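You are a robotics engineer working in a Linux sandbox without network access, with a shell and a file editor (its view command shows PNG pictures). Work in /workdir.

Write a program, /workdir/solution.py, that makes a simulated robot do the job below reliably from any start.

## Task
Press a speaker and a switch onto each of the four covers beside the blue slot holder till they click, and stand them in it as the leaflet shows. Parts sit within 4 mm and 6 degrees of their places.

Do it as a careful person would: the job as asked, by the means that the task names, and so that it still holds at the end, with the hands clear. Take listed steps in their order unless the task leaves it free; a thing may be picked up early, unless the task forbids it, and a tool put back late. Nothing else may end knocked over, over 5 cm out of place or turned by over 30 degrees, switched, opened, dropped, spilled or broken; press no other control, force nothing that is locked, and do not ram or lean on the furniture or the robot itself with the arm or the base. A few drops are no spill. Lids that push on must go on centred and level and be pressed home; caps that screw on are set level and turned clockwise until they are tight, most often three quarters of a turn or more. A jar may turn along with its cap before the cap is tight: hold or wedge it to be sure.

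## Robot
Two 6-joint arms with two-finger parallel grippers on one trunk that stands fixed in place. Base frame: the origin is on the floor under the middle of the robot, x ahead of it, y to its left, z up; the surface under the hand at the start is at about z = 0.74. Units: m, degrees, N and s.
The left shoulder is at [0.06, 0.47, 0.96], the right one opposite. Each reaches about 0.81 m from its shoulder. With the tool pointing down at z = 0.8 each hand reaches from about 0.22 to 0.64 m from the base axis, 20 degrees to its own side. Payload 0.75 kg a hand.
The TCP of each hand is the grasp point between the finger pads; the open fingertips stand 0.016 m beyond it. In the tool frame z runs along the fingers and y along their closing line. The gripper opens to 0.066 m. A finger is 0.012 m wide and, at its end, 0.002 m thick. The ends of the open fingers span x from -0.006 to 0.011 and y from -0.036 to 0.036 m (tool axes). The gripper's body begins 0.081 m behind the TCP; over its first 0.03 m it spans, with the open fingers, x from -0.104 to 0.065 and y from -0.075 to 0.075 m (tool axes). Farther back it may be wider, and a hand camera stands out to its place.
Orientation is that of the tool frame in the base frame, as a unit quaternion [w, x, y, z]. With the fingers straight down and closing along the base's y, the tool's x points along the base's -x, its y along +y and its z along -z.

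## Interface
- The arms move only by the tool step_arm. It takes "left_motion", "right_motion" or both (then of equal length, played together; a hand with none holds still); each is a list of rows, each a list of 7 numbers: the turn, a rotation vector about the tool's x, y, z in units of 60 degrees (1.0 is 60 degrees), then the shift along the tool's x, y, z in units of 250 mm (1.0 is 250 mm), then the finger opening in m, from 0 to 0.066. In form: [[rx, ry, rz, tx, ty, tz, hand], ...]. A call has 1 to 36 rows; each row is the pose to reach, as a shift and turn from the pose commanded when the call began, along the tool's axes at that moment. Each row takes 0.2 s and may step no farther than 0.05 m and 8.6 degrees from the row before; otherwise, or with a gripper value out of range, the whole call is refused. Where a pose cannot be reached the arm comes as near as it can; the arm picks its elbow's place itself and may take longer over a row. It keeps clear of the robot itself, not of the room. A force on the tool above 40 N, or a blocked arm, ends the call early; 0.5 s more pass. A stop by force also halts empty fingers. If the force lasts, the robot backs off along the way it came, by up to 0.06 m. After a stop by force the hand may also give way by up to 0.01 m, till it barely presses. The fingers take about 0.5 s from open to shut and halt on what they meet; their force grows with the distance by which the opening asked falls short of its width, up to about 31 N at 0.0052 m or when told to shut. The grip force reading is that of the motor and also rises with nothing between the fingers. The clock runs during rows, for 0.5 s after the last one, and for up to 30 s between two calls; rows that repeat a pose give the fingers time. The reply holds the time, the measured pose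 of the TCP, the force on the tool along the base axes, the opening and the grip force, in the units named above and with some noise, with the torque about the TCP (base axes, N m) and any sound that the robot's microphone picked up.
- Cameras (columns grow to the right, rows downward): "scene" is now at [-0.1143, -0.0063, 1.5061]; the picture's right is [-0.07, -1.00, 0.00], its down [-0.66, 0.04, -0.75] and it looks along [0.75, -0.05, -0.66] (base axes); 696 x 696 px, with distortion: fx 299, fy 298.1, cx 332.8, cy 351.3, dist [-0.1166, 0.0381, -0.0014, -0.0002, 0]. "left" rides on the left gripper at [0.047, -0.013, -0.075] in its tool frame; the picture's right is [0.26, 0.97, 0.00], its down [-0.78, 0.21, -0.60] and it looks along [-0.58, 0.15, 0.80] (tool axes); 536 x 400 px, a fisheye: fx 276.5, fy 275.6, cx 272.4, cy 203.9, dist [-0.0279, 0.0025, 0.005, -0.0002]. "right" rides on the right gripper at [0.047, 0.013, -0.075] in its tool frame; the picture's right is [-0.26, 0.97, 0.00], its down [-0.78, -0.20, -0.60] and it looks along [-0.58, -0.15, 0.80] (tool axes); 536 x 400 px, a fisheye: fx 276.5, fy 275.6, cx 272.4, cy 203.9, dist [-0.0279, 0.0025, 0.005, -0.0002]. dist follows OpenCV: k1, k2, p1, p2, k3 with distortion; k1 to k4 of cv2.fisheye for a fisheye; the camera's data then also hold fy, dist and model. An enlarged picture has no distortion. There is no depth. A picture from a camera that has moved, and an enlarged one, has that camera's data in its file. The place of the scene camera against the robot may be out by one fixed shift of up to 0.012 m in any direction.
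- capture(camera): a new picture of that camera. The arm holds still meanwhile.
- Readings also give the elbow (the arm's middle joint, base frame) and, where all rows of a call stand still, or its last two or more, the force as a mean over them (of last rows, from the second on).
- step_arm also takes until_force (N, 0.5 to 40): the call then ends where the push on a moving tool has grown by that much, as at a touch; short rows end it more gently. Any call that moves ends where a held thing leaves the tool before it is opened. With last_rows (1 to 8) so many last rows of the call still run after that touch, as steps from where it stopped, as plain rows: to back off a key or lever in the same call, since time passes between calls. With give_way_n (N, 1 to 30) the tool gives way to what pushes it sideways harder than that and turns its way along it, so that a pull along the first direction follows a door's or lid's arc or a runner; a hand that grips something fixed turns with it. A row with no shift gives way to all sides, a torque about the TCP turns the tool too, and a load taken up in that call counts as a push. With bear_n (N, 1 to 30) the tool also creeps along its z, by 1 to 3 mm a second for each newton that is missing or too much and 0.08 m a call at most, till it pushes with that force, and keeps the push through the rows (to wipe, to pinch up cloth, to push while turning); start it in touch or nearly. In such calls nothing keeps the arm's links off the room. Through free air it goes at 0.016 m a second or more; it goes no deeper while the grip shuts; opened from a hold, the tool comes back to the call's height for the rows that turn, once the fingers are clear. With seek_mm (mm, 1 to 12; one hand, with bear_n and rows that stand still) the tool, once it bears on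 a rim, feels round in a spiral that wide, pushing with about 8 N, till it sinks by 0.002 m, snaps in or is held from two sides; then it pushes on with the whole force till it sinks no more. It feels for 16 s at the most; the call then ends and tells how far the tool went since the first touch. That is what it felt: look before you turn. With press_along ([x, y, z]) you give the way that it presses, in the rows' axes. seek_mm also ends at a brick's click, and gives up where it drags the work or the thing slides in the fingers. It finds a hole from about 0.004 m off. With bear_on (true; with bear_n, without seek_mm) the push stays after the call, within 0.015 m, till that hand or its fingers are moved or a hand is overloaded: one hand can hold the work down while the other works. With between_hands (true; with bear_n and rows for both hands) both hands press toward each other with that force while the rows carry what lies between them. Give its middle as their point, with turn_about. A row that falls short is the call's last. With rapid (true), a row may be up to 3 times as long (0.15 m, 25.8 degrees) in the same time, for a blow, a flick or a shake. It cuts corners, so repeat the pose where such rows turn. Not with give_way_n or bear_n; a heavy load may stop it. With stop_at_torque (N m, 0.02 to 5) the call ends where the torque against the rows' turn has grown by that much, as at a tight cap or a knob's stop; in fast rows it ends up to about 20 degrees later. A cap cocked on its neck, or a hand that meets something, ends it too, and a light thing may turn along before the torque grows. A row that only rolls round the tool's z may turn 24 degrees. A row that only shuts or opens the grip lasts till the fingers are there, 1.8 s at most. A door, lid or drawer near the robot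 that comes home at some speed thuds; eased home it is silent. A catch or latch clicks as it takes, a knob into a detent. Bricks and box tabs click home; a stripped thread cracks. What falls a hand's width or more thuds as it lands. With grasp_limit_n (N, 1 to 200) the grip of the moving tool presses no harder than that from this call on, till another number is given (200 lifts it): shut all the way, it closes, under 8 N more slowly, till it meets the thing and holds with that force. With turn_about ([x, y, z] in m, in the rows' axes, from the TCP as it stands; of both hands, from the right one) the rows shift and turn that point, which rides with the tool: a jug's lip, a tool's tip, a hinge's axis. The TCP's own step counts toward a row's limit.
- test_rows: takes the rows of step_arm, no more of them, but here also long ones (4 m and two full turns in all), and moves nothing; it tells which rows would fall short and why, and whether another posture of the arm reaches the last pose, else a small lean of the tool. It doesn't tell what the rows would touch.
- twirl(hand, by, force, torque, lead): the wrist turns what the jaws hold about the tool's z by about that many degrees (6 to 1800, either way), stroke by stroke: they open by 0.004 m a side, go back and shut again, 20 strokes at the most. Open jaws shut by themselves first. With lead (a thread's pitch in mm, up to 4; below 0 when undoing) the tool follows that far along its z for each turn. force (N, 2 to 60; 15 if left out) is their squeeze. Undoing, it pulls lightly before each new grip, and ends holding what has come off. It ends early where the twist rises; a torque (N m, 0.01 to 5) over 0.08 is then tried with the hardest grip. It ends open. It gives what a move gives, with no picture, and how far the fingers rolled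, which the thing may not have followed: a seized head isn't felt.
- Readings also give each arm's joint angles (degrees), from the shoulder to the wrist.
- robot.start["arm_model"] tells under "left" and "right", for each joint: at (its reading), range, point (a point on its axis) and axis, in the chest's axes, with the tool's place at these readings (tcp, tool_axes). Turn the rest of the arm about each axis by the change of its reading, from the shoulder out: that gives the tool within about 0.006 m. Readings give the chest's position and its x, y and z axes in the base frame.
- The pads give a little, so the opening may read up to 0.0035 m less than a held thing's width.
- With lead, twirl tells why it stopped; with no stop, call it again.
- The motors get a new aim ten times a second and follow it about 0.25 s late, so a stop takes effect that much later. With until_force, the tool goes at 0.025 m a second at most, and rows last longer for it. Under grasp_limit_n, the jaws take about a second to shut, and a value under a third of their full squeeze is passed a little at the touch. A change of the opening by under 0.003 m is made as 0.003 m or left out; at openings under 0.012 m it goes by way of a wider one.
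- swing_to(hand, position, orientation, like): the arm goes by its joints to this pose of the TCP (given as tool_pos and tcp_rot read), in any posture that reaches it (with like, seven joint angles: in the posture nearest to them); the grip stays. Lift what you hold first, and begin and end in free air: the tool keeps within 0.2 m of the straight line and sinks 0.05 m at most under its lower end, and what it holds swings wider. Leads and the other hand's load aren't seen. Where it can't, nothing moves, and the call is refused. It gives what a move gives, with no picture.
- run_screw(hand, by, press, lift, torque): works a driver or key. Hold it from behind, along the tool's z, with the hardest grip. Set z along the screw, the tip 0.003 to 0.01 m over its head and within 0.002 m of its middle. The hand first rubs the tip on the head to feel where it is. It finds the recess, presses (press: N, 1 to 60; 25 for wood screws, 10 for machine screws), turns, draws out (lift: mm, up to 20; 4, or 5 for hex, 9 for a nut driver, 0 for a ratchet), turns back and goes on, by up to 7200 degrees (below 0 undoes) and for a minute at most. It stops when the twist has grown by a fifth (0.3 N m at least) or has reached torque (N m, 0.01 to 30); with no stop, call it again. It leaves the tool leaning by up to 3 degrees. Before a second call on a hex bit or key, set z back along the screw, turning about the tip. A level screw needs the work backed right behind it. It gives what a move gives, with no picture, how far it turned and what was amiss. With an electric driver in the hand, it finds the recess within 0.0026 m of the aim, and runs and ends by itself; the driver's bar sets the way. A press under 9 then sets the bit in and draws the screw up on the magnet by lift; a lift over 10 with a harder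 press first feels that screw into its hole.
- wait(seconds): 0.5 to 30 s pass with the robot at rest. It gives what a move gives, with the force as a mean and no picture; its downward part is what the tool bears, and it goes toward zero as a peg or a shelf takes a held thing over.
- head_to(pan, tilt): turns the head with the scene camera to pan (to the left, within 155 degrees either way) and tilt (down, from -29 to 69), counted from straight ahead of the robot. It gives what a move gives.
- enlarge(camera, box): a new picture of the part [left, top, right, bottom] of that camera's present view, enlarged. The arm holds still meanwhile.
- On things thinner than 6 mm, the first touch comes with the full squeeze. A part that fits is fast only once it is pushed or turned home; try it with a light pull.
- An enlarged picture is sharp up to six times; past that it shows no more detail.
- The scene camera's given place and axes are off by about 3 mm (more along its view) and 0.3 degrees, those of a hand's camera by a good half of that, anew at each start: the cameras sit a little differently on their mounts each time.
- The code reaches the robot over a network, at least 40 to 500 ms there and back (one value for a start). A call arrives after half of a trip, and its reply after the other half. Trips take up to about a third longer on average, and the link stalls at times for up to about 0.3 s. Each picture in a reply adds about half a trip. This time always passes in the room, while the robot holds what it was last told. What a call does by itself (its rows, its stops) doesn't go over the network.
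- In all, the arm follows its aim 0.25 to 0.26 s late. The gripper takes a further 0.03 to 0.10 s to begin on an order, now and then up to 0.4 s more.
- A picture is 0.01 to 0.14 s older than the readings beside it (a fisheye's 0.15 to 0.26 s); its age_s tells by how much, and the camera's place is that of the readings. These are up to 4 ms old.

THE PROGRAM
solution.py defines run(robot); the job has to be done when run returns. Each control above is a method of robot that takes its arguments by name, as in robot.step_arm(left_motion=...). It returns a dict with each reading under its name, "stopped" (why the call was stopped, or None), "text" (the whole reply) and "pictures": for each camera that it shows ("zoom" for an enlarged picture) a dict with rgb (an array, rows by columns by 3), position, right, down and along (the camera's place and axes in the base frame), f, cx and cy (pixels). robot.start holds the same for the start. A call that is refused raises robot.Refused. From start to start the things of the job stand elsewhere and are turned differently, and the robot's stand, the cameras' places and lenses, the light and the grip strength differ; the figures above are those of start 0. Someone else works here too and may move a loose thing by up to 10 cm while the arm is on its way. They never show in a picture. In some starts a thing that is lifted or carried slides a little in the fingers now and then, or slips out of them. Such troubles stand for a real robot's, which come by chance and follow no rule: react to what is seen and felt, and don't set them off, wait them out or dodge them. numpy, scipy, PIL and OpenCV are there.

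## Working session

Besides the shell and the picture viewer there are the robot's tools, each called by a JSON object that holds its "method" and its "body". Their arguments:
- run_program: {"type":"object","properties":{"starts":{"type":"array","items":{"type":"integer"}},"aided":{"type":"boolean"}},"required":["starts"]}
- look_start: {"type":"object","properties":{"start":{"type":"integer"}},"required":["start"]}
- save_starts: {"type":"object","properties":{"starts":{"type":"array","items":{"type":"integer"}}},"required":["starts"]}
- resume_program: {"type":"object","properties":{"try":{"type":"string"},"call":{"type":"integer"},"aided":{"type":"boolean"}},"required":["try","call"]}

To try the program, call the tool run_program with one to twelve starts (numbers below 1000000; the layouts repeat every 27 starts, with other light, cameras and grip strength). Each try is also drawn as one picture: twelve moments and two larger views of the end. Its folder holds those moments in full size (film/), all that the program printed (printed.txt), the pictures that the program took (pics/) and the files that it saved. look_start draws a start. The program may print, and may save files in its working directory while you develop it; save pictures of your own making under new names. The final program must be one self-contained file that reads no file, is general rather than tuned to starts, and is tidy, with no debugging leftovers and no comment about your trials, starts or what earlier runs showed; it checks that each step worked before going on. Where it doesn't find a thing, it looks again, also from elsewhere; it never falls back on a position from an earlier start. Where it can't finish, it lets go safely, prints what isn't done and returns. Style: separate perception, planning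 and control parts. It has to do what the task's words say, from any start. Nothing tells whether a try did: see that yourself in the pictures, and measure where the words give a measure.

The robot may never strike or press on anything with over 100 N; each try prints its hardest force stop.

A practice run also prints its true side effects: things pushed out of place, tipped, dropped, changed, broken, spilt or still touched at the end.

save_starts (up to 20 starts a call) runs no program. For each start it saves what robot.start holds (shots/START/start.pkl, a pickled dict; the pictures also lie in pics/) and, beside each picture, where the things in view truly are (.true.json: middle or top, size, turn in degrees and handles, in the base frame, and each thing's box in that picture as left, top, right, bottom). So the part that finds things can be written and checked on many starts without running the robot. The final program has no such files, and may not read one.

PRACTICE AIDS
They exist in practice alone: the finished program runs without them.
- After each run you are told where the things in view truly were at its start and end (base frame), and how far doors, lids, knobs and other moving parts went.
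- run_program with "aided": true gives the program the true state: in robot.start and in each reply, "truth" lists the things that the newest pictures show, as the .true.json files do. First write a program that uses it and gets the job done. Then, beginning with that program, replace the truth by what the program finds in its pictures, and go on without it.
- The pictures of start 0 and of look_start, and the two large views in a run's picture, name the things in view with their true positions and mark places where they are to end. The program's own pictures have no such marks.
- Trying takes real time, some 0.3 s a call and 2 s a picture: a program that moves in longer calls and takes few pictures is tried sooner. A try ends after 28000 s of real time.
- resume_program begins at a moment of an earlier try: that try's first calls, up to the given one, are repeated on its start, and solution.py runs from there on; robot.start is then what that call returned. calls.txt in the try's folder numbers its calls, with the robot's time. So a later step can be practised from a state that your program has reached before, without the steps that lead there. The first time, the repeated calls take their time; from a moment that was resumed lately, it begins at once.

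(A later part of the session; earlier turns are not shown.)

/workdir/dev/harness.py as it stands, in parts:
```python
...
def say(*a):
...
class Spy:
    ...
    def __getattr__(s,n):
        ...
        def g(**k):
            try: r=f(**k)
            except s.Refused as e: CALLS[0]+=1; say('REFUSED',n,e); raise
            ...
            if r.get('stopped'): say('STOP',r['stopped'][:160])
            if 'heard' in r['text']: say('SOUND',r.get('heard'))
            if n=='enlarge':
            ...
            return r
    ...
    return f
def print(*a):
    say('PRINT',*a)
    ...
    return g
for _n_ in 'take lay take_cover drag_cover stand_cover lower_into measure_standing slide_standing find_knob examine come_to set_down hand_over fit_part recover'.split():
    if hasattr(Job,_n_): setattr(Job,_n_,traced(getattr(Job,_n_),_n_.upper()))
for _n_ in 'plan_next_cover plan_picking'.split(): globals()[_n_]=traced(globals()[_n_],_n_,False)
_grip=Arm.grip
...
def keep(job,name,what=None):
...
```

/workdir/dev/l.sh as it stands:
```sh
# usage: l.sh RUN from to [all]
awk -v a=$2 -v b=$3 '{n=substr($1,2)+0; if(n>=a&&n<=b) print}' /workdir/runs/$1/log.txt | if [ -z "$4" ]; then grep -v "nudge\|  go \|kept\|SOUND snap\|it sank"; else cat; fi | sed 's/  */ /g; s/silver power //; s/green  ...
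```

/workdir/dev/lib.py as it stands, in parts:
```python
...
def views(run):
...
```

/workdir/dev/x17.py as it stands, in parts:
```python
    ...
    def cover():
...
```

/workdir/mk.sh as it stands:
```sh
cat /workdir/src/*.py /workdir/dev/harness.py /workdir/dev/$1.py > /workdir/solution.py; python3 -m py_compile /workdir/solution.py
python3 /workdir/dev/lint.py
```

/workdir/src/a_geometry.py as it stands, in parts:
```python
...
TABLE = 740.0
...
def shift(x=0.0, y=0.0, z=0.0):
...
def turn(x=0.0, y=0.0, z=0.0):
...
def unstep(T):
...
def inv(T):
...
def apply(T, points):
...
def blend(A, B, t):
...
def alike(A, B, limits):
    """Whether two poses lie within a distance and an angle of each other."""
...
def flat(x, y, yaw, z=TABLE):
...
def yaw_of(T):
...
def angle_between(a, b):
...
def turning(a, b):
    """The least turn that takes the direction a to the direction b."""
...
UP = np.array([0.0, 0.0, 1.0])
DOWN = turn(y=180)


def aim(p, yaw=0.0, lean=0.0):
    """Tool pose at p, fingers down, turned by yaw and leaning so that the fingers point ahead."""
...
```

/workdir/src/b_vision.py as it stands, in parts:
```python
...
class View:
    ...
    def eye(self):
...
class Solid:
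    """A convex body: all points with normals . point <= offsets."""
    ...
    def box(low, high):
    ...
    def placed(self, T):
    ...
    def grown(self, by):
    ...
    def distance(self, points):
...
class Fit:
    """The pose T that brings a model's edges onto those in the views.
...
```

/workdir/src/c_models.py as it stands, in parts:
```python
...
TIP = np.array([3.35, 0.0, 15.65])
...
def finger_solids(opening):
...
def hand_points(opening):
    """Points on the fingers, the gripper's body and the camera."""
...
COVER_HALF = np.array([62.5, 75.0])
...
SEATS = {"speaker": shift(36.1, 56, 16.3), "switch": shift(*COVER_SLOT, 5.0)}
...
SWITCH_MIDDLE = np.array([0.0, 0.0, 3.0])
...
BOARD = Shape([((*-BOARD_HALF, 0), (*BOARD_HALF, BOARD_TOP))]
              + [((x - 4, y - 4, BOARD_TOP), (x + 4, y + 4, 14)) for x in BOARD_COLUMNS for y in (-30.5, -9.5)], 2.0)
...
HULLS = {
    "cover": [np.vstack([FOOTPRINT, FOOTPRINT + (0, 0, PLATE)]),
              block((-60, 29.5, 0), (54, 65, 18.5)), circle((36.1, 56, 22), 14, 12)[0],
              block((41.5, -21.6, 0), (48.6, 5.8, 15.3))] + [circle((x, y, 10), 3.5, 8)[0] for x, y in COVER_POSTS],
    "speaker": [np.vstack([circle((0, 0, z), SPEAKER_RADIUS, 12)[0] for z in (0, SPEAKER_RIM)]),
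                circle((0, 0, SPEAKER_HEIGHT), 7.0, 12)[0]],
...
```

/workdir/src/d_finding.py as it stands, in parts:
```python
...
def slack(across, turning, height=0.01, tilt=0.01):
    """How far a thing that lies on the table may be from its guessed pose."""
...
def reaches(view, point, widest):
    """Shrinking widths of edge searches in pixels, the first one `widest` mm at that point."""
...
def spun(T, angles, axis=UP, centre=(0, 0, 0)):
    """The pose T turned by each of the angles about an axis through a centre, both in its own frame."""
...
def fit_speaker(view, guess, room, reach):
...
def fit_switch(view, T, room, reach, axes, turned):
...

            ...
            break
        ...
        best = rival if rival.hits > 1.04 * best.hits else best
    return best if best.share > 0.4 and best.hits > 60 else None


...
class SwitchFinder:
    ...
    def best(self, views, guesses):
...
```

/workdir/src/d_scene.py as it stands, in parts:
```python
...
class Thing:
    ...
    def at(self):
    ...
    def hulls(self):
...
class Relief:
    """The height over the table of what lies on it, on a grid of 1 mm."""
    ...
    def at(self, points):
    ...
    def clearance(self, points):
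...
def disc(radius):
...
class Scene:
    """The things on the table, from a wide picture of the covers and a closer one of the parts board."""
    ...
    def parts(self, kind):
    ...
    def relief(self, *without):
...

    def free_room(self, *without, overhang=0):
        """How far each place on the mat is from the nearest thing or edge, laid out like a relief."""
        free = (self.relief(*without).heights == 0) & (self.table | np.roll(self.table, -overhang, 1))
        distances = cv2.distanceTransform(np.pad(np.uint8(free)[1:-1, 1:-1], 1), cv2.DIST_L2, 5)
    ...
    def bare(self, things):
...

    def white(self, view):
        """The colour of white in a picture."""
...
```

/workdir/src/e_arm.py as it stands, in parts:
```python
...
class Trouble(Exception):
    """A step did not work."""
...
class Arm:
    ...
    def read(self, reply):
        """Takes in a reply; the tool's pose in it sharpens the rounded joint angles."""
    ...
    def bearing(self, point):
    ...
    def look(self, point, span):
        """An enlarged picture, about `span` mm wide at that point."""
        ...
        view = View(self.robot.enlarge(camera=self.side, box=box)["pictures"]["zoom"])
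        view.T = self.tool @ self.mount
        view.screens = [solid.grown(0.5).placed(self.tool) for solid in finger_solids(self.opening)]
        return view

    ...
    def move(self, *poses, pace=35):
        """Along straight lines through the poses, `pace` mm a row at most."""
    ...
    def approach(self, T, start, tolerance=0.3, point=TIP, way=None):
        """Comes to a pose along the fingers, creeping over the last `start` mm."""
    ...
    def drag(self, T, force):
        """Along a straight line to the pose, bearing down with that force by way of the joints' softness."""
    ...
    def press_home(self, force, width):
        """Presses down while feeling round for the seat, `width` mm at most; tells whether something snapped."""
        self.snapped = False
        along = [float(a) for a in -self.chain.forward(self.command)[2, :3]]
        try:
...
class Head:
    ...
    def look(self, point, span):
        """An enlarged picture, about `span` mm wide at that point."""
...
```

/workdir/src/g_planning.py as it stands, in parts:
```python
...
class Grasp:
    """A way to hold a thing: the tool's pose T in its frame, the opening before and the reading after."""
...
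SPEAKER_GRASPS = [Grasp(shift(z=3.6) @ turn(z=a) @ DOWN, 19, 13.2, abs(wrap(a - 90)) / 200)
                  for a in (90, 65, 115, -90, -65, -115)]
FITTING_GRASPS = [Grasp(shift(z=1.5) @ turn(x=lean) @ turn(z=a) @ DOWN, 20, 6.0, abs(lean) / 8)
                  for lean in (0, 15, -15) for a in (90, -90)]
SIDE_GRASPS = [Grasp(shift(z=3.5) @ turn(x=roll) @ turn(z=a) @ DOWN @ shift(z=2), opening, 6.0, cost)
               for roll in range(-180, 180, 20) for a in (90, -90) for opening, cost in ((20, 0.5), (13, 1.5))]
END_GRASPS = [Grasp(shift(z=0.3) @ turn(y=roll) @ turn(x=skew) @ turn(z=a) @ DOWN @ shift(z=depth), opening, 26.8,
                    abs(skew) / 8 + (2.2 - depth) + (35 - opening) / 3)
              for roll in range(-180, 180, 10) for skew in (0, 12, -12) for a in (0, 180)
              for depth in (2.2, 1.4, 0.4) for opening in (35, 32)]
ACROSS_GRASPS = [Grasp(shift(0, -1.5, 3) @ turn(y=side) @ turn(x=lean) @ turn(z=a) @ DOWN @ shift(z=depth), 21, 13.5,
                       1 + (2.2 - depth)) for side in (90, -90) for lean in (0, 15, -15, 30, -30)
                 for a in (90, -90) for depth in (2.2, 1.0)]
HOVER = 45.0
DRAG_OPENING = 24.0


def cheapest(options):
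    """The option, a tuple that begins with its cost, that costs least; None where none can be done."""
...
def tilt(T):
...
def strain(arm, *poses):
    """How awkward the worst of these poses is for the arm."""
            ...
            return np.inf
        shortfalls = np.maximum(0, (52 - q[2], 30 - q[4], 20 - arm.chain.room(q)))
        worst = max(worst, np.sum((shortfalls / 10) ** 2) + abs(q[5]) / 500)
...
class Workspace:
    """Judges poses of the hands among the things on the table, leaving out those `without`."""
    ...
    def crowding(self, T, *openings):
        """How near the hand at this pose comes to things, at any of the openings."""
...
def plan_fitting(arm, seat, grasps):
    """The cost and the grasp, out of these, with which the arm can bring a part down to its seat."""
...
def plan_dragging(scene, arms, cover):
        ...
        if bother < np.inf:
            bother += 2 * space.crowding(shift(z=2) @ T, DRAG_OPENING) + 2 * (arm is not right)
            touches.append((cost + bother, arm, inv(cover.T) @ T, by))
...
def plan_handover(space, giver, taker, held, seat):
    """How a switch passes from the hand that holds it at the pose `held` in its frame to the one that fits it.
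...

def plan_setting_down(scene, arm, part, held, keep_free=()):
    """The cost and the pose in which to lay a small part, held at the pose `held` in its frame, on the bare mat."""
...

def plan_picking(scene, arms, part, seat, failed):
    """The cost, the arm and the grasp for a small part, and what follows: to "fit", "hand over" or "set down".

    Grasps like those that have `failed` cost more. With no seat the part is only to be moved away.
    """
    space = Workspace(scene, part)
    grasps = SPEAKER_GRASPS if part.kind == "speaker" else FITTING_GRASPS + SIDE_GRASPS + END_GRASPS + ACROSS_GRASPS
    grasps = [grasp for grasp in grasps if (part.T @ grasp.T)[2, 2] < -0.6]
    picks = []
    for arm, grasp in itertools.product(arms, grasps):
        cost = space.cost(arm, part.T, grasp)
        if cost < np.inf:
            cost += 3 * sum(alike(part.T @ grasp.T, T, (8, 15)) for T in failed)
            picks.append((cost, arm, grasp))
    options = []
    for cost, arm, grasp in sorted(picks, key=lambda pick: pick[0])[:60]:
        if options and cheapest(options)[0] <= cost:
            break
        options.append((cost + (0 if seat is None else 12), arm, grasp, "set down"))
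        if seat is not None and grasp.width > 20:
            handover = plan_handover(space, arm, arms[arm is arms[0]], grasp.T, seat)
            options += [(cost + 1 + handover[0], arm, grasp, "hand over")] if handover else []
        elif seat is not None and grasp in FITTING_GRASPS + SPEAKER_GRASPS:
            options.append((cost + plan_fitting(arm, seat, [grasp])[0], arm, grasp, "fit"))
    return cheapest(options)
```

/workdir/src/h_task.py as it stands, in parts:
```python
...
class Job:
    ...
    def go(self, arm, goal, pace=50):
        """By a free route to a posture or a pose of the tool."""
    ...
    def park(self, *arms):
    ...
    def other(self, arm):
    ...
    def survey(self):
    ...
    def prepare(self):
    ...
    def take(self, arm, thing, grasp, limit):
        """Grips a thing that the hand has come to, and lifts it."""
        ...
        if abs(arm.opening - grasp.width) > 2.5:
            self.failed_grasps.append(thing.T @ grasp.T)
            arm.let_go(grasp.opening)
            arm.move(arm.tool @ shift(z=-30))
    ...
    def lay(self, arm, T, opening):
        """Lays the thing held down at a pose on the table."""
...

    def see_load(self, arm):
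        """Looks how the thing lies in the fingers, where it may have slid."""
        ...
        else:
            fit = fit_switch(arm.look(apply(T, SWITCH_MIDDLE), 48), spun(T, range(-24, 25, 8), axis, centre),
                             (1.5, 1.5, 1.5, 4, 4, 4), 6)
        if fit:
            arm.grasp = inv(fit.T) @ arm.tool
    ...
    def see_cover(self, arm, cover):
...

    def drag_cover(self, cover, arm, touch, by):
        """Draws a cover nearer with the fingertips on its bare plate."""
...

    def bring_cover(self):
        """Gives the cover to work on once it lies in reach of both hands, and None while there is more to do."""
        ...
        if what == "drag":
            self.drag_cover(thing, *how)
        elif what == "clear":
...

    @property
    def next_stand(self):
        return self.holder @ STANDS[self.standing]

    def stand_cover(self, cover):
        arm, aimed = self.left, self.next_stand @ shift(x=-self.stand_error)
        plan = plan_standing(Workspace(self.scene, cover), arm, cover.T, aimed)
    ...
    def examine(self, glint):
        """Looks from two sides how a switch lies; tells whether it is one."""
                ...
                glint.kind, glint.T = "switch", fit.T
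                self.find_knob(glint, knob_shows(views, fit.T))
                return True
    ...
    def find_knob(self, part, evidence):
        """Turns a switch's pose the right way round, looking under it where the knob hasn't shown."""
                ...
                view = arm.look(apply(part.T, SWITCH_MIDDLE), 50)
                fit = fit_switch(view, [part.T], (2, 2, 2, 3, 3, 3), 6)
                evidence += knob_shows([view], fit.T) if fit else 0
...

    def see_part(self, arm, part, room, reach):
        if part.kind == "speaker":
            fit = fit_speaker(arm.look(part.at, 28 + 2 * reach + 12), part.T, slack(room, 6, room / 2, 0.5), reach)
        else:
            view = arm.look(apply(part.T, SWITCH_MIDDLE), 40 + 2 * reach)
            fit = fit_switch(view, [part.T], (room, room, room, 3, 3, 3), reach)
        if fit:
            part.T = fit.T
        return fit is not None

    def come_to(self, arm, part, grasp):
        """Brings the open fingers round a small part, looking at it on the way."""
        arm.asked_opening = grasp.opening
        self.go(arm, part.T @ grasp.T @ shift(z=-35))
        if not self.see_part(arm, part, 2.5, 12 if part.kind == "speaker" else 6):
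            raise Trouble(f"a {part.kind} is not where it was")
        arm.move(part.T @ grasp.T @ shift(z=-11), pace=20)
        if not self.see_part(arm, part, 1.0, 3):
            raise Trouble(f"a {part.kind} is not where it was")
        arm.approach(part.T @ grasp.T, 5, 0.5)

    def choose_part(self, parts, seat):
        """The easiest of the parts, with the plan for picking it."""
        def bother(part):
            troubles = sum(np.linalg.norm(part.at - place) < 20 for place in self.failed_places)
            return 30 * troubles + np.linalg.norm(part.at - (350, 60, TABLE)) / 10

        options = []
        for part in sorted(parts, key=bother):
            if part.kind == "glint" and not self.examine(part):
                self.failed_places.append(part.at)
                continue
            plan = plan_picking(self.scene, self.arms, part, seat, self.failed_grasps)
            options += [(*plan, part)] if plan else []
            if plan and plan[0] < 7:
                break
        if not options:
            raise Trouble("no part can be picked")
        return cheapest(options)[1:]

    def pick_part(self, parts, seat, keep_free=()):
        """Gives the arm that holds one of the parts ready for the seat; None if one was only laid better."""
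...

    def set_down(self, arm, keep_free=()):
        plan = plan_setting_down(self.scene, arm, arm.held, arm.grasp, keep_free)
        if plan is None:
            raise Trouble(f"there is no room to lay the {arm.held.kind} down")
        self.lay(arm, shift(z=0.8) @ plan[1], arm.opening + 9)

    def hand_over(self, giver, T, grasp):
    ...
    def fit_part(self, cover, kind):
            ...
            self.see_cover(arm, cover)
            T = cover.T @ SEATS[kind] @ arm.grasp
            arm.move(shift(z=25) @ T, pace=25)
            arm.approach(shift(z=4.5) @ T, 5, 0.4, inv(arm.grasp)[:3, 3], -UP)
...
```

```bash
cd /workdir && python3 - <<'E'
def sub(f,old,new,count=1):
    s=open(f).read(); assert old in s,(f,old); open(f,'w').write(s.replace(old,new,count))
def cut(f,a,b,new):
    s=open(f).read(); i=s.index(a); j=s.index(b,i); open(f,'w').write(s[:i]+new+s[j:])
F='src/d_finding.py'
sub(F,"best.share > 0.4 and best.hits > 60","best.share > 0.42 and best.hits > 55")
S='src/d_scene.py'
sub(S,'''    def free_room(self, *without, overhang=0):
        """How far each place on the mat is from the nearest thing or edge, laid out like a relief."""
        free = (self.relief(*without).heights == 0) &''','''    def free_room(self, *without, overhang=0, level=0.0):
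        """How far each place is from the nearest edge or thing higher than `level`, laid out like a relief."""
        free = (self.relief(*without).heights <= level) &''')
sub(S,'''    def white(self, view):''','''    def settle(self, part, views):
        """Sets the board right by close views of a part, and raises the part out of what it lies on."""
        for board in self.boards:
            fit = Fit(views, BOARD, board.T, slack(2, 1, 1.5), reaches(views[0], part.at, 4), 3.0)
            if fit.hits > 12 and fit.share > 0.3:
                board.T = flat(*fit.T[:2, 3], yaw_of(fit.T))
        ground = Relief(self.origin, cv2.erode(self.bare(self.covers + self.boards).heights, disc(3)))
        part.T = shift(z=np.clip(-ground.clearance(np.vstack(part.hulls())), 0, 4)) @ part.T

    def white(self, view):''')
A='src/e_arm.py'
sub(A,'''    @property
    def parked(self):''','''    @property
    def fingers(self):
        return [solid.grown(0.5).placed(self.tool) for solid in finger_solids(self.opening)]

    @property
    def parked(self):''')
sub(A,'''        view.T = self.tool @ self.mount
        view.screens = [solid.grown(0.5).placed(self.tool) for solid in finger_solids(self.opening)]
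''','''        view.T, view.screens = self.tool @ self.mount, self.fingers
''')
sub(A,"        self.snapped = False\n        along","        along")
P='src/g_planning.py'
cut(P,"END_GRASPS = ","ACROSS_GRASPS",'''END_GRASPS = [Grasp(shift(z=0.3 + off) @ turn(y=roll) @ turn(x=skew) @ turn(z=a) @ DOWN @ shift(z=depth), opening, 26.8,
                    abs(skew) / 5 + (2.2 - depth) ** 2 + (35 - opening) / 3 + abs(off) / 3)
              for roll in range(-180, 180, 10) for skew in (0, 12, -12) for a in (0, 180)
              for depth in (2.2, 1.4, 0.4) for opening, off in ((35, 0), (32, 0), (35, 2.5), (35, -2.5))]
''')
sub(P,"DRAG_OPENING = 24.0\n","""DRAG_OPENINGS = {"cover": 24.0, "switch": 7.0}
TRUNK = Solid([(1, 0, 0), (0, 0, 1), (0.7, 0, 0.7)], (190, 840, 721))
HAND_CORNERS = np.array([(x, s * y, z) for x in (-104, 65) for s in (1, -1) for y, z in ((75, -81), (40, -170))])
""")
sub(P,"(52 - q[2], 30 - q[4], 20 - arm.chain.room(q)))","(52 - q[2], 30 - q[4], 20 - arm.chain.room(q),\n                                    5 - TRUNK.distance(apply(T, HAND_CORNERS)).min()))")
sub(P,"shift(z=2) @ T, DRAG_OPENING)",'shift(z=2) @ T, DRAG_OPENINGS["cover"])')
cut(P,"def plan_setting_down","def plan_picking",'''def resting(kind, held, opening):
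    """How a small part lies, over the origin, when the hand that holds it at the pose `held` sets it down."""
    ups = [UP] if kind == "speaker" else [(1, 0, 0), (-1, 0, 0), UP]
    rest = min((turning(up, UP) for up in ups), key=lambda T: tilt(T @ held))
    rest = blend(turning((rest @ held)[:3, 2], -UP) @ rest, rest, min(1.0, 38 / max(tilt(rest @ held), 1)))
    fingers = apply(rest @ held, hand_points(round(opening)))
    return shift(z=0.8 - np.vstack([fingers] + [apply(rest, hull) for hull in HULLS[kind]])[:, 2].min()) @ rest


def plan_setting_down(scene, arms, arm, keep_free=()):
    """The cost and the pose in which to lay the small part that the arm holds on the bare mat."""
    free, space, opening = scene.free_room(arm.held), Workspace(scene, arm.held), arm.opening + 9
    rest = resting(arm.held.kind, arm.grasp, opening)
    places = np.array([(x, y, TABLE) for x in range(264, 480, 8) for y in range(-100, 330, 8)], float)
    room = free.at(places)
    for T in keep_free:
        room = np.minimum(room, Solid.box((*-COVER_HALF, -9), (*COVER_HALF, 9)).placed(T).distance(places) - 10)
    cost = np.maximum(0, 36 - room) / 6 + 5 * np.maximum(0, 17 - room) + np.abs(places[:, 1] - 100) / 100
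    for one, scale in ((arm, 4), (arms[0], 15)):
        cost += np.maximum(0, np.linalg.norm(places[:, :2] - one.shoulder[:2], axis=1) - 550) / scale
    options = []
    for k in np.argsort(cost)[:100:3]:
        for yaw in range(0, 360, 30):
            T = flat(*places[k, :2], yaw) @ rest
            bother = cost[k] + strain(arm, T @ arm.grasp, shift(z=HOVER) @ T @ arm.grasp)
            if bother < np.inf:
                options.append((bother + min(30, space.crowding(shift(z=2) @ T @ arm.grasp, opening)), T))
    return cheapest(options)


def plan_freeing(scene, arms, part, failed):
    """To draw a switch into the open: the cost, the arm, its tool's pose on the switch's top, and the shift."""
    corners, space = np.vstack(part.hulls()), Workspace(scene, part)
    free = scene.free_room(part, level=corners[:, 2].min() - TABLE + 3)
    ways = [apply(turn(z=heading), (22, 0, 0)) for heading in range(0, 360, 15)]
    by = max(ways, key=lambda by: sum(np.minimum(free.at(corners + t * by), 16).sum() for t in (0.25, 0.5, 1)))
    spot, touches = np.r_[apply(part.T, SWITCH_MIDDLE)[:2], corners[:, 2].max()], []
    along = np.degrees(np.arctan2(-part.T[0, 1], part.T[1, 1]))
    for arm, roll, lean in itertools.product(arms, (0, 180, 35, -35, 145, -145, 90, -90), (0, 12, 24)):
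        T = aim(spot, arm.bearing(spot), lean) @ turn(z=arm.bearing(spot) - along + roll) @ shift(*-TIP)
        cost = 10 + strain(arm, T, shift(z=HOVER) @ T, shift(*by) @ T) + lean / 8 + abs(np.sin(np.radians(roll)))
        if cost < np.inf:
            cost += space.crowding(shift(z=2) @ T, DRAG_OPENINGS["switch"]) / 2 + like_failed(T, failed)
            touches.append((cost, arm, inv(part.T) @ T, by))
    return cheapest(touches)


def like_failed(T, failed):
    """What it costs more to try a pose of the tool like those that have failed."""
    return 3 * sum(alike(T, other, (10, 20)) for other in failed)


''')
cut(P,"def plan_picking","    return cheapest(options)\n\n",'''def plan_picking(scene, arms, part, seat, failed):
    """The cost, the arm and the grasp for a small part, and what follows: to "fit", "hand over" or "set down".

    With no seat the part is only to be moved away.
    """
    space = Workspace(scene, part)
    grasps = SPEAKER_GRASPS if part.kind == "speaker" else FITTING_GRASPS + SIDE_GRASPS + END_GRASPS + ACROSS_GRASPS
    grasps = [grasp for grasp in grasps if (part.T @ grasp.T)[2, 2] < -0.6]
    picks = []
    for arm, grasp in itertools.product(arms, grasps):
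        cost = space.cost(arm, part.T, grasp)
        if cost < np.inf:
            picks.append((cost + like_failed(part.T @ grasp.T, failed), arm, grasp))
    options = []
    for cost, arm, grasp in sorted(picks, key=lambda pick: pick[0])[:60]:
        if options and cheapest(options)[0] <= cost:
            break
        options.append((cost + (0 if seat is None else 9), arm, grasp, "set down"))
        if seat is not None and grasp.width > 20:
            handover = plan_handover(space, arm, arms[arm is arms[0]], grasp.T, seat)
            options += [(cost + 1 + handover[0], arm, grasp, "hand over")] if handover else []
        elif seat is not None and grasp in FITTING_GRASPS + SPEAKER_GRASPS:
            options.append((cost + plan_fitting(arm, seat, [grasp])[0], arm, grasp, "fit"))
''')
T='src/h_task.py'
sub(T,'''            fit = fit_switch(arm.look(apply(T, SWITCH_MIDDLE), 48), spun(T, range(-24, 25, 8), axis, centre),
                             (1.5, 1.5, 1.5, 4, 4, 4), 6)
''','''            room, axes = ((0.7, 1.5, 1.5, 4, 1.5, 1.5), [axis]) if arm.opening < 9 else ((1.5,) * 3 + (4,) * 3, ALL_AXES)
            fit = fit_switch(arm.look(apply(T, SWITCH_MIDDLE), 50), T, room, 7, axes, 24)
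''')
sub('src/a_geometry.py',"DOWN = turn(y=180)\n","ALL_AXES = np.eye(3)\nDOWN = turn(y=180)\n")
cut(T,"    def drag_cover","    def bring_cover","")
sub(T,"    def see_load(",'''    def drag(self, thing, arm, touch, by):
        """Draws a cover or a switch over the table with the fingertips on its top."""
        self.park(self.other(arm))
        arm.asked_opening = DRAG_OPENINGS[thing.kind]
        self.go(arm, shift(z=HOVER) @ thing.T @ touch)
        if thing.kind == "cover":
            self.see_cover(arm, thing)
        else:
            self.see_part(arm, thing, 2.5, 8)
        arm.approach(shift(z=-2) @ thing.T @ touch, 7, 0.7, way=-UP)
        arm.drag(shift(*by) @ thing.T @ touch, 8 if thing.kind == "cover" else 4)
        thing.T = shift(*by) @ thing.T
        arm.move(shift(z=HOVER) @ arm.tool)

    def see_load(''')
sub(T,"self.drag_cover(thing, *how)","self.drag(thing, *how)")
sub(T,'''                self.find_knob(glint, knob''','''                self.scene.settle(glint, views)
                self.find_knob(glint, knob''')
sub(T,"fit_switch(view, [part.T], (2, 2, 2, 3, 3, 3), 6)","fit_switch(view, part.T, (2, 2, 2, 3, 3, 3), 8, ALL_AXES, 4)")
cut(T,"    def see_part","    def set_down",'''    def see_part(self, arm, part, room, reach):
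        if part.kind == "speaker":
            fit = fit_speaker(arm.look(part.at, 28 + 2 * reach + 12), part.T, slack(room, 6, room / 2, 0.5), reach)
        else:
            view = arm.look(apply(part.T, SWITCH_MIDDLE), 40 + 2 * reach)
            view.screens += self.other(arm).fingers
            fit = fit_switch(view, part.T, (room, room, room, 3, 3, 3), reach, ALL_AXES, 4)
        if fit is None:
            raise Trouble(f"a {part.kind} is not where it was")
        part.T = fit.T

    def come_to(self, arm, part, grasp):
        """Brings the open fingers round a small part, looking at it on the way."""
        arm.asked_opening = grasp.opening
        self.go(arm, part.T @ grasp.T @ shift(z=-35))
        self.see_part(arm, part, 2.5, 12 if part.kind == "speaker" else 8)
        arm.move(part.T @ grasp.T @ shift(z=-11), pace=20)
        self.see_part(arm, part, 1.2, 3)
        arm.approach(part.T @ grasp.T, 5, 0.5)

    def choose_part(self, parts, seat):
        """The easiest of the parts, with the plan for picking it, or for drawing it free first."""
        def bother(part):
            troubles = sum(np.linalg.norm(part.at - place) < 20 for place in self.failed_places)
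            return 30 * troubles + np.linalg.norm(part.at - (350, 60, TABLE)) / 10

        options = []
        for part in sorted(parts, key=bother):
            if part.kind == "glint" and not self.examine(part):
                self.failed_places.append(part.at)
                continue
            plans = [plan_picking(self.scene, self.arms, part, seat, self.failed_grasps)]
            if part.kind == "switch" and seat is not None:
                plans.append(plan_freeing(self.scene, self.arms, part, self.failed_grasps))
            options += [(*plan, part) for plan in plans if plan]
            if options and cheapest(options)[0] < 7:
                break
        if not options:
            raise Trouble("no part can be picked")
        return cheapest(options)[1:]

    def pick_part(self, parts, seat, keep_free=()):
        """Gives the arm that holds one of the parts ready for the seat; None if one was only laid better."""
        arm, grasp, then, part = self.choose_part(parts, seat)
        if not isinstance(grasp, Grasp):
            self.failed_grasps.append(part.T @ grasp)
            self.drag(part, arm, grasp, then)
            return None
        self.park(self.other(arm))
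        self.failed_places.append(part.at)
        self.failed_grasps.append(part.T @ grasp.T)
        self.come_to(arm, part, grasp)
        self.take(arm, part, grasp, 15)
        if then == "fit":
            return arm
        self.see_load(arm)
        plan = then == "hand over" and plan_handover(Workspace(self.scene, part), arm, self.other(arm), arm.grasp, seat)
        if plan:
            return self.hand_over(arm, *plan[1:])
        self.set_down(arm, keep_free)
        return None

''')
sub(T,"            self.failed_grasps.append(thing.T @ grasp.T)\n","")
sub(T,"plan_setting_down(self.scene, arm, arm.held, arm.grasp, keep_free)","plan_setting_down(self.scene, self.arms, arm, keep_free)")
sub(T,"self.lay(arm, shift(z=0.8) @ plan[1], arm.opening + 9)","self.lay(arm, plan[1], arm.opening + 9)")
sub(T,"            T = cover.T @ SEATS[kind] @ arm.grasp\n","            T, arm.snapped = cover.T @ SEATS[kind] @ arm.grasp, False\n")
sub('dev/harness.py',"take_cover drag_cover stand_cover","take_cover drag stand_cover")
sub('dev/harness.py',"'plan_next_cover plan_picking'","'plan_next_cover plan_picking plan_freeing'")
sub('dev/harness.py',"def print(*a):","""_fsw=fit_switch
def fit_switch(view,T,*a):
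    f=_fsw(view,T,*a)
    if f: say('   fit',view.call,'switch',float(f.share),f.hits,'off',unstep(inv(T)@f.T).round(1),'tilt %.0f'%angle_between(f.T[:3,2],UP)); VIEWS[view.call]['fits'].append(('switch',f.T,T))
    else: say('   fit',view.call,'switch NONE'); VIEWS[view.call]['fits'].append(('switch',T,T))
    return f
_settle=Scene.settle
def _se(s,part,views):
    B=[b.T for b in s.boards]; z=part.at[2]; _settle(s,part,views); say('   settle %.1f'%(part.at[2]-z),*[unstep(inv(T)@b.T).round(1) for T,b in zip(B,s.boards)])
Scene.settle=_se
def print(*a):""")
sub('dev/harness.py',"            if 'heard' in r['text']","            if 'short' in r['text']: say('SHORT',[(k,v) for k,v in r.items() if 'short' in k or 'short' in str(v) and k!='text'])\n            if 'heard' in r['text']")
E
cat > dev/x23.py <<'E'
def experiment(robot):
    job=Job(robot); job.prepare(); job.survey(); keep(job,'ready')
    seat=flat(350,25,180)@SEATS['switch']; parts=[]
    for g in list(job.scene.switches):
        if job.examine(g):
            parts.append((plan_picking(job.scene,job.arms,g,seat,[]),plan_freeing(job.scene,job.arms,g,[]),g))
    keep(job,'examined')
    parts.sort(key=lambda p:-(p[0][0] if p[0] else 99))
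    for pick,free,g in parts[:2]:
        if free and abs(g.T[2,2])<0.95:
            job.drag(g,*free[1:]); job.examine(g); plan_picking(job.scene,job.arms,g,seat,[])
    arm=job.left; job.park(job.right)
    job.go(arm,aim((330,100,830),0,30))
    try:
        arm.move(aim((240,100,810),0,30)); say(robot.last['text'])
        arm.move(aim((330,100,830),0,30))
    except Trouble as e: say(str(e))
E
sh mk.sh x23
```

```text
no attribute part size 1010
no attribute part shape 1011
```

{"method": "run_program", "body": {"starts": [1,6,9], "aided": true}}

```text
start 1: the program ran to its end; ended at 167 s after 81 calls; force stops 0; side effects: none; picture: runs/035_start1/film.png
truly, at the start (base frame, m): bare safe cover middle [0.417, -0.116, 0.749], turned -85.0 degrees; bare safe cover middle [0.413, -0.292, 0.749], turned -70.0 degrees; bare safe cover middle [0.599, -0.071, 0.749], turned -10.0 degrees; bare safe cover middle [0.643, -0.284, 0.749], turned -44.0 degrees; green safe speaker middle [0.403, 0.166, 0.756], turned -86.0 degrees; silver power switch middle [0.332, 0.141, 0.747], turned -150.0 degrees; green safe speaker middle [0.406, 0.13, 0.756], turned -86.0 degrees; silver power switch middle [0.297, 0.098, 0.743], turned -163.0 degrees; green safe speaker middle [0.408, 0.094, 0.756], turned -86.0 degrees; silver power switch middle [0.337, -0.014, 0.743], turned -168.0 degrees; green safe speaker middle [0.411, 0.058, 0.756], turned -86.0 degrees; silver power switch middle [0.369, 0.056, 0.757], turned -86.0 degrees; white parts board middle [0.385, 0.111, 0.747], turned -86.0 degrees; grey tray middle [0.415, 0.305, 0.751], turned -90.0 degrees
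truly, at the end (base frame, m): bare safe cover middle [0.417, -0.116, 0.749], turned -85.0 degrees; bare safe cover middle [0.413, -0.292, 0.749], turned -70.0 degrees; bare safe cover middle [0.599, -0.071, 0.749], turned -10.0 degrees; bare safe cover middle [0.643, -0.284, 0.749], turned -44.0 degrees; green safe speaker middle [0.403, 0.166, 0.756], turned -86.0 degrees; silver power switch middle [0.331, 0.145, 0.744], turned -152.0 degrees; green safe speaker middle [0.406, 0.13, 0.756], turned -86.0 degrees; silver power switch middle [0.297, 0.098, 0.743], turned -163.0 degrees; green safe speaker middle [0.408, 0.094, 0.756], turned -86.0 degrees; silver power switch middle [0.337, -0.014, 0.743], turned -168.0 degrees; green safe speaker middle [0.411, 0.058, 0.756], turned -86.0 degrees; silver power switch middle [0.369, 0.055, 0.757], turned -86.0 degrees; white parts board middle [0.385, 0.111, 0.747], turned -86.0 degrees; grey tray middle [0.415, 0.305, 0.751], turned -90.0 degrees; green circuit board middle [0.535, -0.467, 0.752], turned -90.0 degrees; red door shell middle [0.535, -0.634, 0.748], turned -90.0 degrees

start 6: the program ran to its end; ended at 192 s after 91 calls; force stops 0; side effects: none; picture: runs/035_start6/film.png
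truly, at the start (base frame, m): bare safe cover middle [0.344, -0.006, 0.749], turned -93.0 degrees; bare safe cover middle [0.332, -0.153, 0.749], turned -88.0 degrees; bare safe cover middle [0.541, -0.026, 0.749], turned -129.0 degrees; bare safe cover middle [0.563, -0.238, 0.749], turned 68.0 degrees; green safe speaker middle [0.36, 0.219, 0.756], turned -85.0 degrees; silver power switch middle [0.299, 0.205, 0.749], turned 175.0 degrees; green safe speaker middle [0.363, 0.183, 0.756], turned -85.0 degrees; silver power switch middle [0.252, 0.284, 0.743], turned -168.0 degrees; green safe speaker middle [0.366, 0.147, 0.756], turned -85.0 degrees; silver power switch middle [0.311, 0.096, 0.752], turned -81.0 degrees; green safe speaker middle [0.369, 0.111, 0.756], turned -85.0 degrees; silver power switch middle [0.258, 0.1, 0.743], turned 21.0 degrees; grey tray middle [0.365, 0.355, 0.751], turned -90.0 degrees; white parts board middle [0.342, 0.163, 0.747], turned -85.0 degrees; green test cell middle [0.61, 0.39, 0.765], turned -90.0 degrees; green test cell middle [0.565, 0.48, 0.765], turned -90.0 degrees
truly, at the end (base frame, m): bare safe cover middle [0.344, -0.006, 0.749], turned -93.0 degrees; bare safe cover middle [0.332, -0.153, 0.749], turned -88.0 degrees; bare safe cover middle [0.541, -0.026, 0.749], turned -129.0 degrees; bare safe cover middle [0.563, -0.238, 0.749], turned 68.0 degrees; green safe speaker middle [0.36, 0.218, 0.756], turned -85.0 degrees; silver power switch middle [0.299, 0.204, 0.749], turned 166.0 degrees; green safe speaker middle [0.363, 0.183, 0.756], turned -85.0 degrees; silver power switch middle [0.252, 0.284, 0.743], turned -168.0 degrees; green safe speaker middle [0.366, 0.147, 0.756], turned -85.0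 degrees; silver power switch middle [0.315, 0.07, 0.743], turned -87.0 degrees; green safe speaker middle [0.369, 0.111, 0.756], turned -85.0 degrees; silver power switch middle [0.26, 0.102, 0.743], turned 22.0 degrees; white parts board middle [0.342, 0.163, 0.747], turned -85.0 degrees; grey tray middle [0.365, 0.355, 0.751], turned -90.0 degrees; green circuit board middle [0.485, -0.417, 0.752], turned -90.0 degrees; red door shell middle [0.485, -0.584, 0.748], turned -90.0 degrees

start 9: the program ran to its end; ended at 164 s after 84 calls; force stops 0; side effects: none; picture: runs/035_start9/film.png
truly, at the start (base frame, m): bare safe cover middle [0.411, -0.111, 0.749], turned -89.0 degrees; bare safe cover middle [0.405, -0.265, 0.749], turned -90.0 degrees; bare safe cover middle [0.623, -0.145, 0.749], turned -88.0 degrees; bare safe cover middle [0.601, -0.343, 0.749], turned 81.0 degrees; green safe speaker middle [0.419, 0.105, 0.756], turned -98.0 degrees; silver power switch middle [0.351, 0.125, 0.747], turned 172.0 degrees; green safe speaker middle [0.414, 0.07, 0.756], turned -98.0 degrees; silver power switch middle [0.373, 0.075, 0.757], turned -98.0 degrees; green safe speaker middle [0.409, 0.034, 0.756], turned -98.0 degrees; silver power switch middle [0.304, 0.029, 0.743], turned -98.0 degrees; green safe speaker middle [0.404, -0.002, 0.756], turned -98.0 degrees; silver power switch middle [0.363, 0.004, 0.757], turned -98.0 degrees; white parts board middle [0.39, 0.055, 0.747], turned -98.0 degrees; grey tray middle [0.415, 0.255, 0.751], turned -90.0 degrees; green test cell middle [0.66, 0.29, 0.765], turned -90.0 degrees
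truly, at the end (base frame, m): bare safe cover middle [0.411, -0.111, 0.749], turned -89.0 degrees; bare safe cover middle [0.405, -0.265, 0.749], turned -90.0 degrees; bare safe cover middle [0.623, -0.145, 0.749], turned -88.0 degrees; bare safe cover middle [0.601, -0.343, 0.749], turned 81.0 degrees; green safe speaker middle [0.419, 0.105, 0.756], turned -98.0 degrees; silver power switch middle [0.349, 0.125, 0.746], turned -174.0 degrees; green safe speaker middle [0.414, 0.07, 0.756], turned -98.0 degrees; silver power switch middle [0.373, 0.075, 0.757], turned -98.0 degrees; green safe speaker middle [0.409, 0.034, 0.756], turned -98.0 degrees; silver power switch middle [0.304, 0.029, 0.743], turned -98.0 degrees; green safe speaker middle [0.404, -0.002, 0.756], turned -98.0 degrees; silver power switch middle [0.363, 0.004, 0.757], turned -98.0 degrees; white parts board middle [0.39, 0.055, 0.747], turned -98.0 degrees; grey tray middle [0.415, 0.255, 0.751], turned -90.0 degrees; green circuit board middle [0.535, -0.517, 0.752], turned -90.0 degrees; red door shell middle [0.535, -0.684, 0.748], turned -90.0 degrees
```

```bash
cd /workdir && for s in 1 6 9; do echo == $s; W=135 sh dev/l.sh 035_start$s 35 100 | grep -v "EXAMINE\|FIND_KNOB\|SURVEY\|TRUE" | sed 's/ cpu.*//'; done; grep -h -A3 "SHORT" runs/035_start1/log.txt | cut -c1-700 | head -8
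```

```text
== 1
[35 53s] fit 35 lying_cover 0.98 136 off [-0.3 0.3 1.2 -0.5 -0.3 0. ]
[37 57s] fit 37 lying_cover 0.96 168 off [ 0.7 0.7 0. -0. 0.2 0. ]
[45 70s] find 43 45 0.65 378 [ 2.06 -0.66 -3.67] z [-0.99 -0.16 0.02] y [-0.16 0.99 0. ] knob 1.67
[45 70s] settle 2.2 [0. 0. 0. 0. 0. 0.]
[45 70s] plan_picking -> (2.38 right G(w26.8 o35 t99 c0.0) hand over)
[45 70s] plan_freeing -> (10.25 right <[19.3 0. 0.1] -179> [22. 0. 0.])
[49 82s] find 47 49 0.64 323 [-2.54 -1.58 4.8 ] z [-0. -0. 1.] y [1. 0.06 0. ] knob 0.00
[49 82s] settle 0.0 [ 1. 0.6 0. 0. 0. -0.2]
[51 90s] fit 51 switch 0.63 221 off [ 0.4 -0.5 -0.2 -0.1 -0.6 -0. ] tilt 0
[53 95s] fit 53 switch 0.70 200 off [ 0.1 -0.2 0. -0.1 -0.8 -0.1] tilt 1
[53 95s] plan_picking -> (6.63 left G(w6 o20 t15 c1.9) fit)
[53 95s] plan_freeing -> (10.06 left <[ 3.3 0. 26. ] -180> [ -0. -22. 0.])
[57 102s] find 55 57 0.68 389 [ 2.4 -1.12 -3.84] z [-0.97 -0.24 0.05] y [-0.24 0.97 0.01] knob 1.53
[57 102s] settle 2.5 [0. 0. 0. 0. 0. 0.]
[57 102s] plan_picking -> (3.00 left G(w26.8 o35 t99 c0.6) hand over)
[57 102s] plan_freeing -> (10.15 left <[19.5 0.1 0.7] 179> [21.3 -5.7 0. ])
[61 115s] find 59 61 0.67 404 [0.66 0.29 0.38] z [-0.57 -0.35 -0.74] y [-0.51 0.86 -0.02] knob 1.05
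[61 115s] settle 1.3 [0.1 0.4 0. 0. 0. 0. ]
[61 115s] plan_picking -> (8.89 left G(w26.8 o35 t119 c2.4) hand over)
[61 115s] plan_freeing -> (10.17 left <[ 12.5 -0.4 -15.7] 0> [-22. 0. 0.])
[61 115s] DRAG switch<[333.4 141. 748.9] -150> left <[ 12.5 -0.4 -15.7] 0> [-22. 0. 0.]
[63 126s] fit 63 switch 0.72 231 off [-1.1 -0.1 1.7 0.2 0. 0.6] tilt 138
[74 142s] find 72 74 0.19 73 [ 8.23 7.2 12.92] z [-0.69 -0.44 -0.58] y [ 0.59 0.13 -0.8 ] knob 0.55
[78 153s] find 76 78 0.16 80 [8.84 5.1 5.02] z [-0.26 0.62 -0.74] y [-0.42 0.61 0.67] knob 0.18
[78 153s] plan_picking -> (3.91 left G(w26.8 o35 t119 c0.0) hand over)
[80 165s] time: 164.6
[81 167s] END
== 6
[35 53s] fit 35 lying_cover 0.99 172 off [ 1.4 -0.1 -1.2 0.2 0. -0.1]
[43 66s] find 41 43 0.71 413 [-0.73 -1.3 -1.11] z [ 0.11 -0.8 -0.59] y [-0.99 -0.14 0.01] knob 0.77
[43 66s] settle 1.8 [ 2.8 0.7 -0. -0. -0. 0. ]
[43 66s] plan_picking -> (3.77 right G(w26.8 o35 t99 c0.8) hand over)
[43 66s] plan_freeing -> (10.06 left <[19.3 0.2 -6.8] 179> [ -0. -22. 0.])
[47 78s] find 45 47 0.64 392 [ 0.08 -3.62 -4.52] z [ 0.95 0.31 -0. ] y [ 0.31 -0.95 -0. ] knob 2.10
[47 78s] settle 3.0 [0. 0. 0. 0. 0. 0.]
[47 78s] plan_picking -> (3.74 left G(w26.8 o35 t90 c0.0) hand over)
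[47 78s] plan_freeing -> (10.17 left <[19.1 -0.1 6.3] 179> [15.6 15.6 0. ])
[51 91s] find 49 51 0.72 449 [ 1.99 -2.29 -4.41] z [-0.93 -0.37 0.01] y [-0.37 0.93 0. ] knob 1.05
[51 91s] settle 2.9 [-0. -0.4 0. 0. 0. 0. ]
[51 91s] plan_picking -> (3.73 left G(w26.8 o32 t99 c1.0) hand over)
[51 91s] plan_freeing -> (10.14 left <[19.2 0.1 -0.1] -179> [-21.3 -5.7 0. ])
[55 104s] find 53 55 0.74 425 [ 3.27 -3.7 -4.25] z [-0.99 -0.17 0.01] y [-0.17 0.99 0.01] knob 2.04
[55 104s] settle 2.8 [0. 0. 0. 0. 0. 0.]
[55 104s] plan_picking -> (2.76 left G(w26.8 o35 t99 c0.0) hand over)
[55 104s] plan_freeing -> (10.33 left <[19.2 0.1 -0.2] -179> [ 0. 22. 0.])
[55 104s] DRAG switch<[310.8 94.4 753.5] -81> left <[19.3 0.2 -6.8] 179> [ -0. -22. 0.]
[57 114s] fit 57 switch 0.69 201 off [-1.7 0.2 0.9 0.3 -0.1 0.1] tilt 126
[68 132s] find 66 68 0.25 160 [ 3.73 -7.81 -5.53] z [-0.03 0.64 -0.76] y [0.99 0.11 0.05] knob -0.14
[72 143s] find 70 72 0.78 437 [ 4.3 -6.2 -10.74] z [-0.09 1. 0. ] y [-1. -0.09 0.01] knob 2.73
[72 143s] settle 2.7 [-0.3 0.9 0. 0. 0. 0.1]
[72 143s] plan_picking -> (4.53 left G(w26.8 o35 t90 c0.6) hand over)
[72 143s] DRAG switch<[254.7 94.8 743.5] -50> left <[19.1 -0.1 6.3] 179> [15.6 15.6 0. ]
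[74 152s] fit 74 switch 0.66 224 off [-2.3 -0.7 0.4 -0.1 0. -0.9] tilt 90
[84 169s] find 82 84 0.21 109 [ -7.46 -12.69 -10.53] z [-0.11 0.24 -0.97] y [ 0.26 -0.93 -0.26] knob 0.17
[88 179s] find 86 88 0.22 117 [ -5.9 -13.82 -13.11] z [-0.2 0.46 -0.87] y [-0.4 0.77 0.5 ] knob -0.07
[88 179s] plan_picking -> (6.94 left G(w26.8 o35 t90 c3.2) hand over)
[90 189s] time: 189.3
[91 192s] END
== 9
[35 50s] fit 35 lying_cover 1.00 139 off [-0.2 0.5 0.9 -0.6 -0.1 0.1]
[37 53s] fit 37 lying_cover 0.93 162 off [ 0.9 1.2 0.3 0.4 0.5 -0.1]
[45 65s] find 43 45 0.60 293 [-2.94 -1.27 4.51] z [ 0. -0. 1.] y [-0.99 0.14 0. ] knob 0.00
[45 65s] settle 0.0 [ 0.7 0.8 0. 0. -0. -0.1]
[47 73s] fit 47 switch 0.67 234 off [-0.4 0.5 0.1 0.1 0.6 -0. ] tilt 0
[49 77s] fit 49 switch 0.62 225 off [-0.5 0.2 -0.1 0. 0.5 0.1] tilt 0
[49 77s] plan_picking -> (13.43 left G(w26.8 o35 t0 c4.1) set down)
[49 77s] plan_freeing -> (10.33 right <[-3.4 -0. 26. ] 0> [ -0. -22. 0.])
[53 84s] find 51 53 0.58 300 [ 0.91 -0.05 -3.15] z [-0.18 -0.98 0.07] y [-0.98 0.18 0. ] knob 2.38
[53 84s] settle 1.8 [ 0. 0.1 0. 0. 0. -0. ]
[53 84s] plan_picking -> (2.68 left G(w26.8 o35 t99 c0.6) hand over)
[53 84s] plan_freeing -> (10.08 left <[19.1 0.1 7.7] 0> [11. 19.1 0. ])
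[57 96s] find 55 57 0.67 329 [-3.23 -2.39 4.39] z [ 0. -0. 1.] y [-0.99 0.14 0. ] knob 0.00
[57 96s] settle 0.0 [ 0.2 -0.5 0. 0. 0. -0.1]
[59 103s] fit 59 switch 0.61 213 off [-0.5 0.6 -0. 0. 0.7 0. ] tilt 1
[61 108s] fit 61 switch 0.65 186 off [-0.1 0.5 -0.2 0. 0.7 0. ] tilt 1
[61 108s] plan_picking -> (6.60 left G(w6 o20 t15 c1.9) fit)
[61 108s] plan_freeing -> (10.09 left <[ 3.3 -0.1 26. ] 180> [ 5.7 -21.3 0. ])
[65 115s] find 63 65 0.70 351 [-3.25 -2.52 0.24] z [0.81 0.43 0.4 ] y [ 0.36 -0.9 0.24] knob 2.02
[65 115s] settle 2.2 [ 0.3 -0.1 0. 0. 0. -0.1]
[65 115s] plan_picking -> (12.25 left G(w13.5 o21 t90 c2.2) set down)
[65 115s] plan_freeing -> (10.15 left <[18.2 5.4 14.8] 0> [-22. 0. 0.])
[65 115s] DRAG switch<[351.4 122.8 746.2] 173> left <[18.2 5.4 14.8] 0> [-22. 0. 0.]
[67 125s] fit 67 switch 0.68 197 off [-1.7 -1. -0.4 0.2 -0.4 -1.8] tilt 67
[77 141s] find 75 77 0.13 61 [10.97 2.81 4.39] z [ 0.42 -0.5 -0.75] y [-0.05 0.82 -0.57] knob 0.49
[81 152s] find 79 81 0.14 52 [10.03 -4.25 9.85] z [ 0.24 -0.09 -0.97] y [ 0.29 -0.94 0.16] knob 1.18
[81 152s] plan_picking -> (7.61 left G(w26.8 o35 t90 c3.9) hand over)
[83 162s] time: 161.7
[84 164s] END
```

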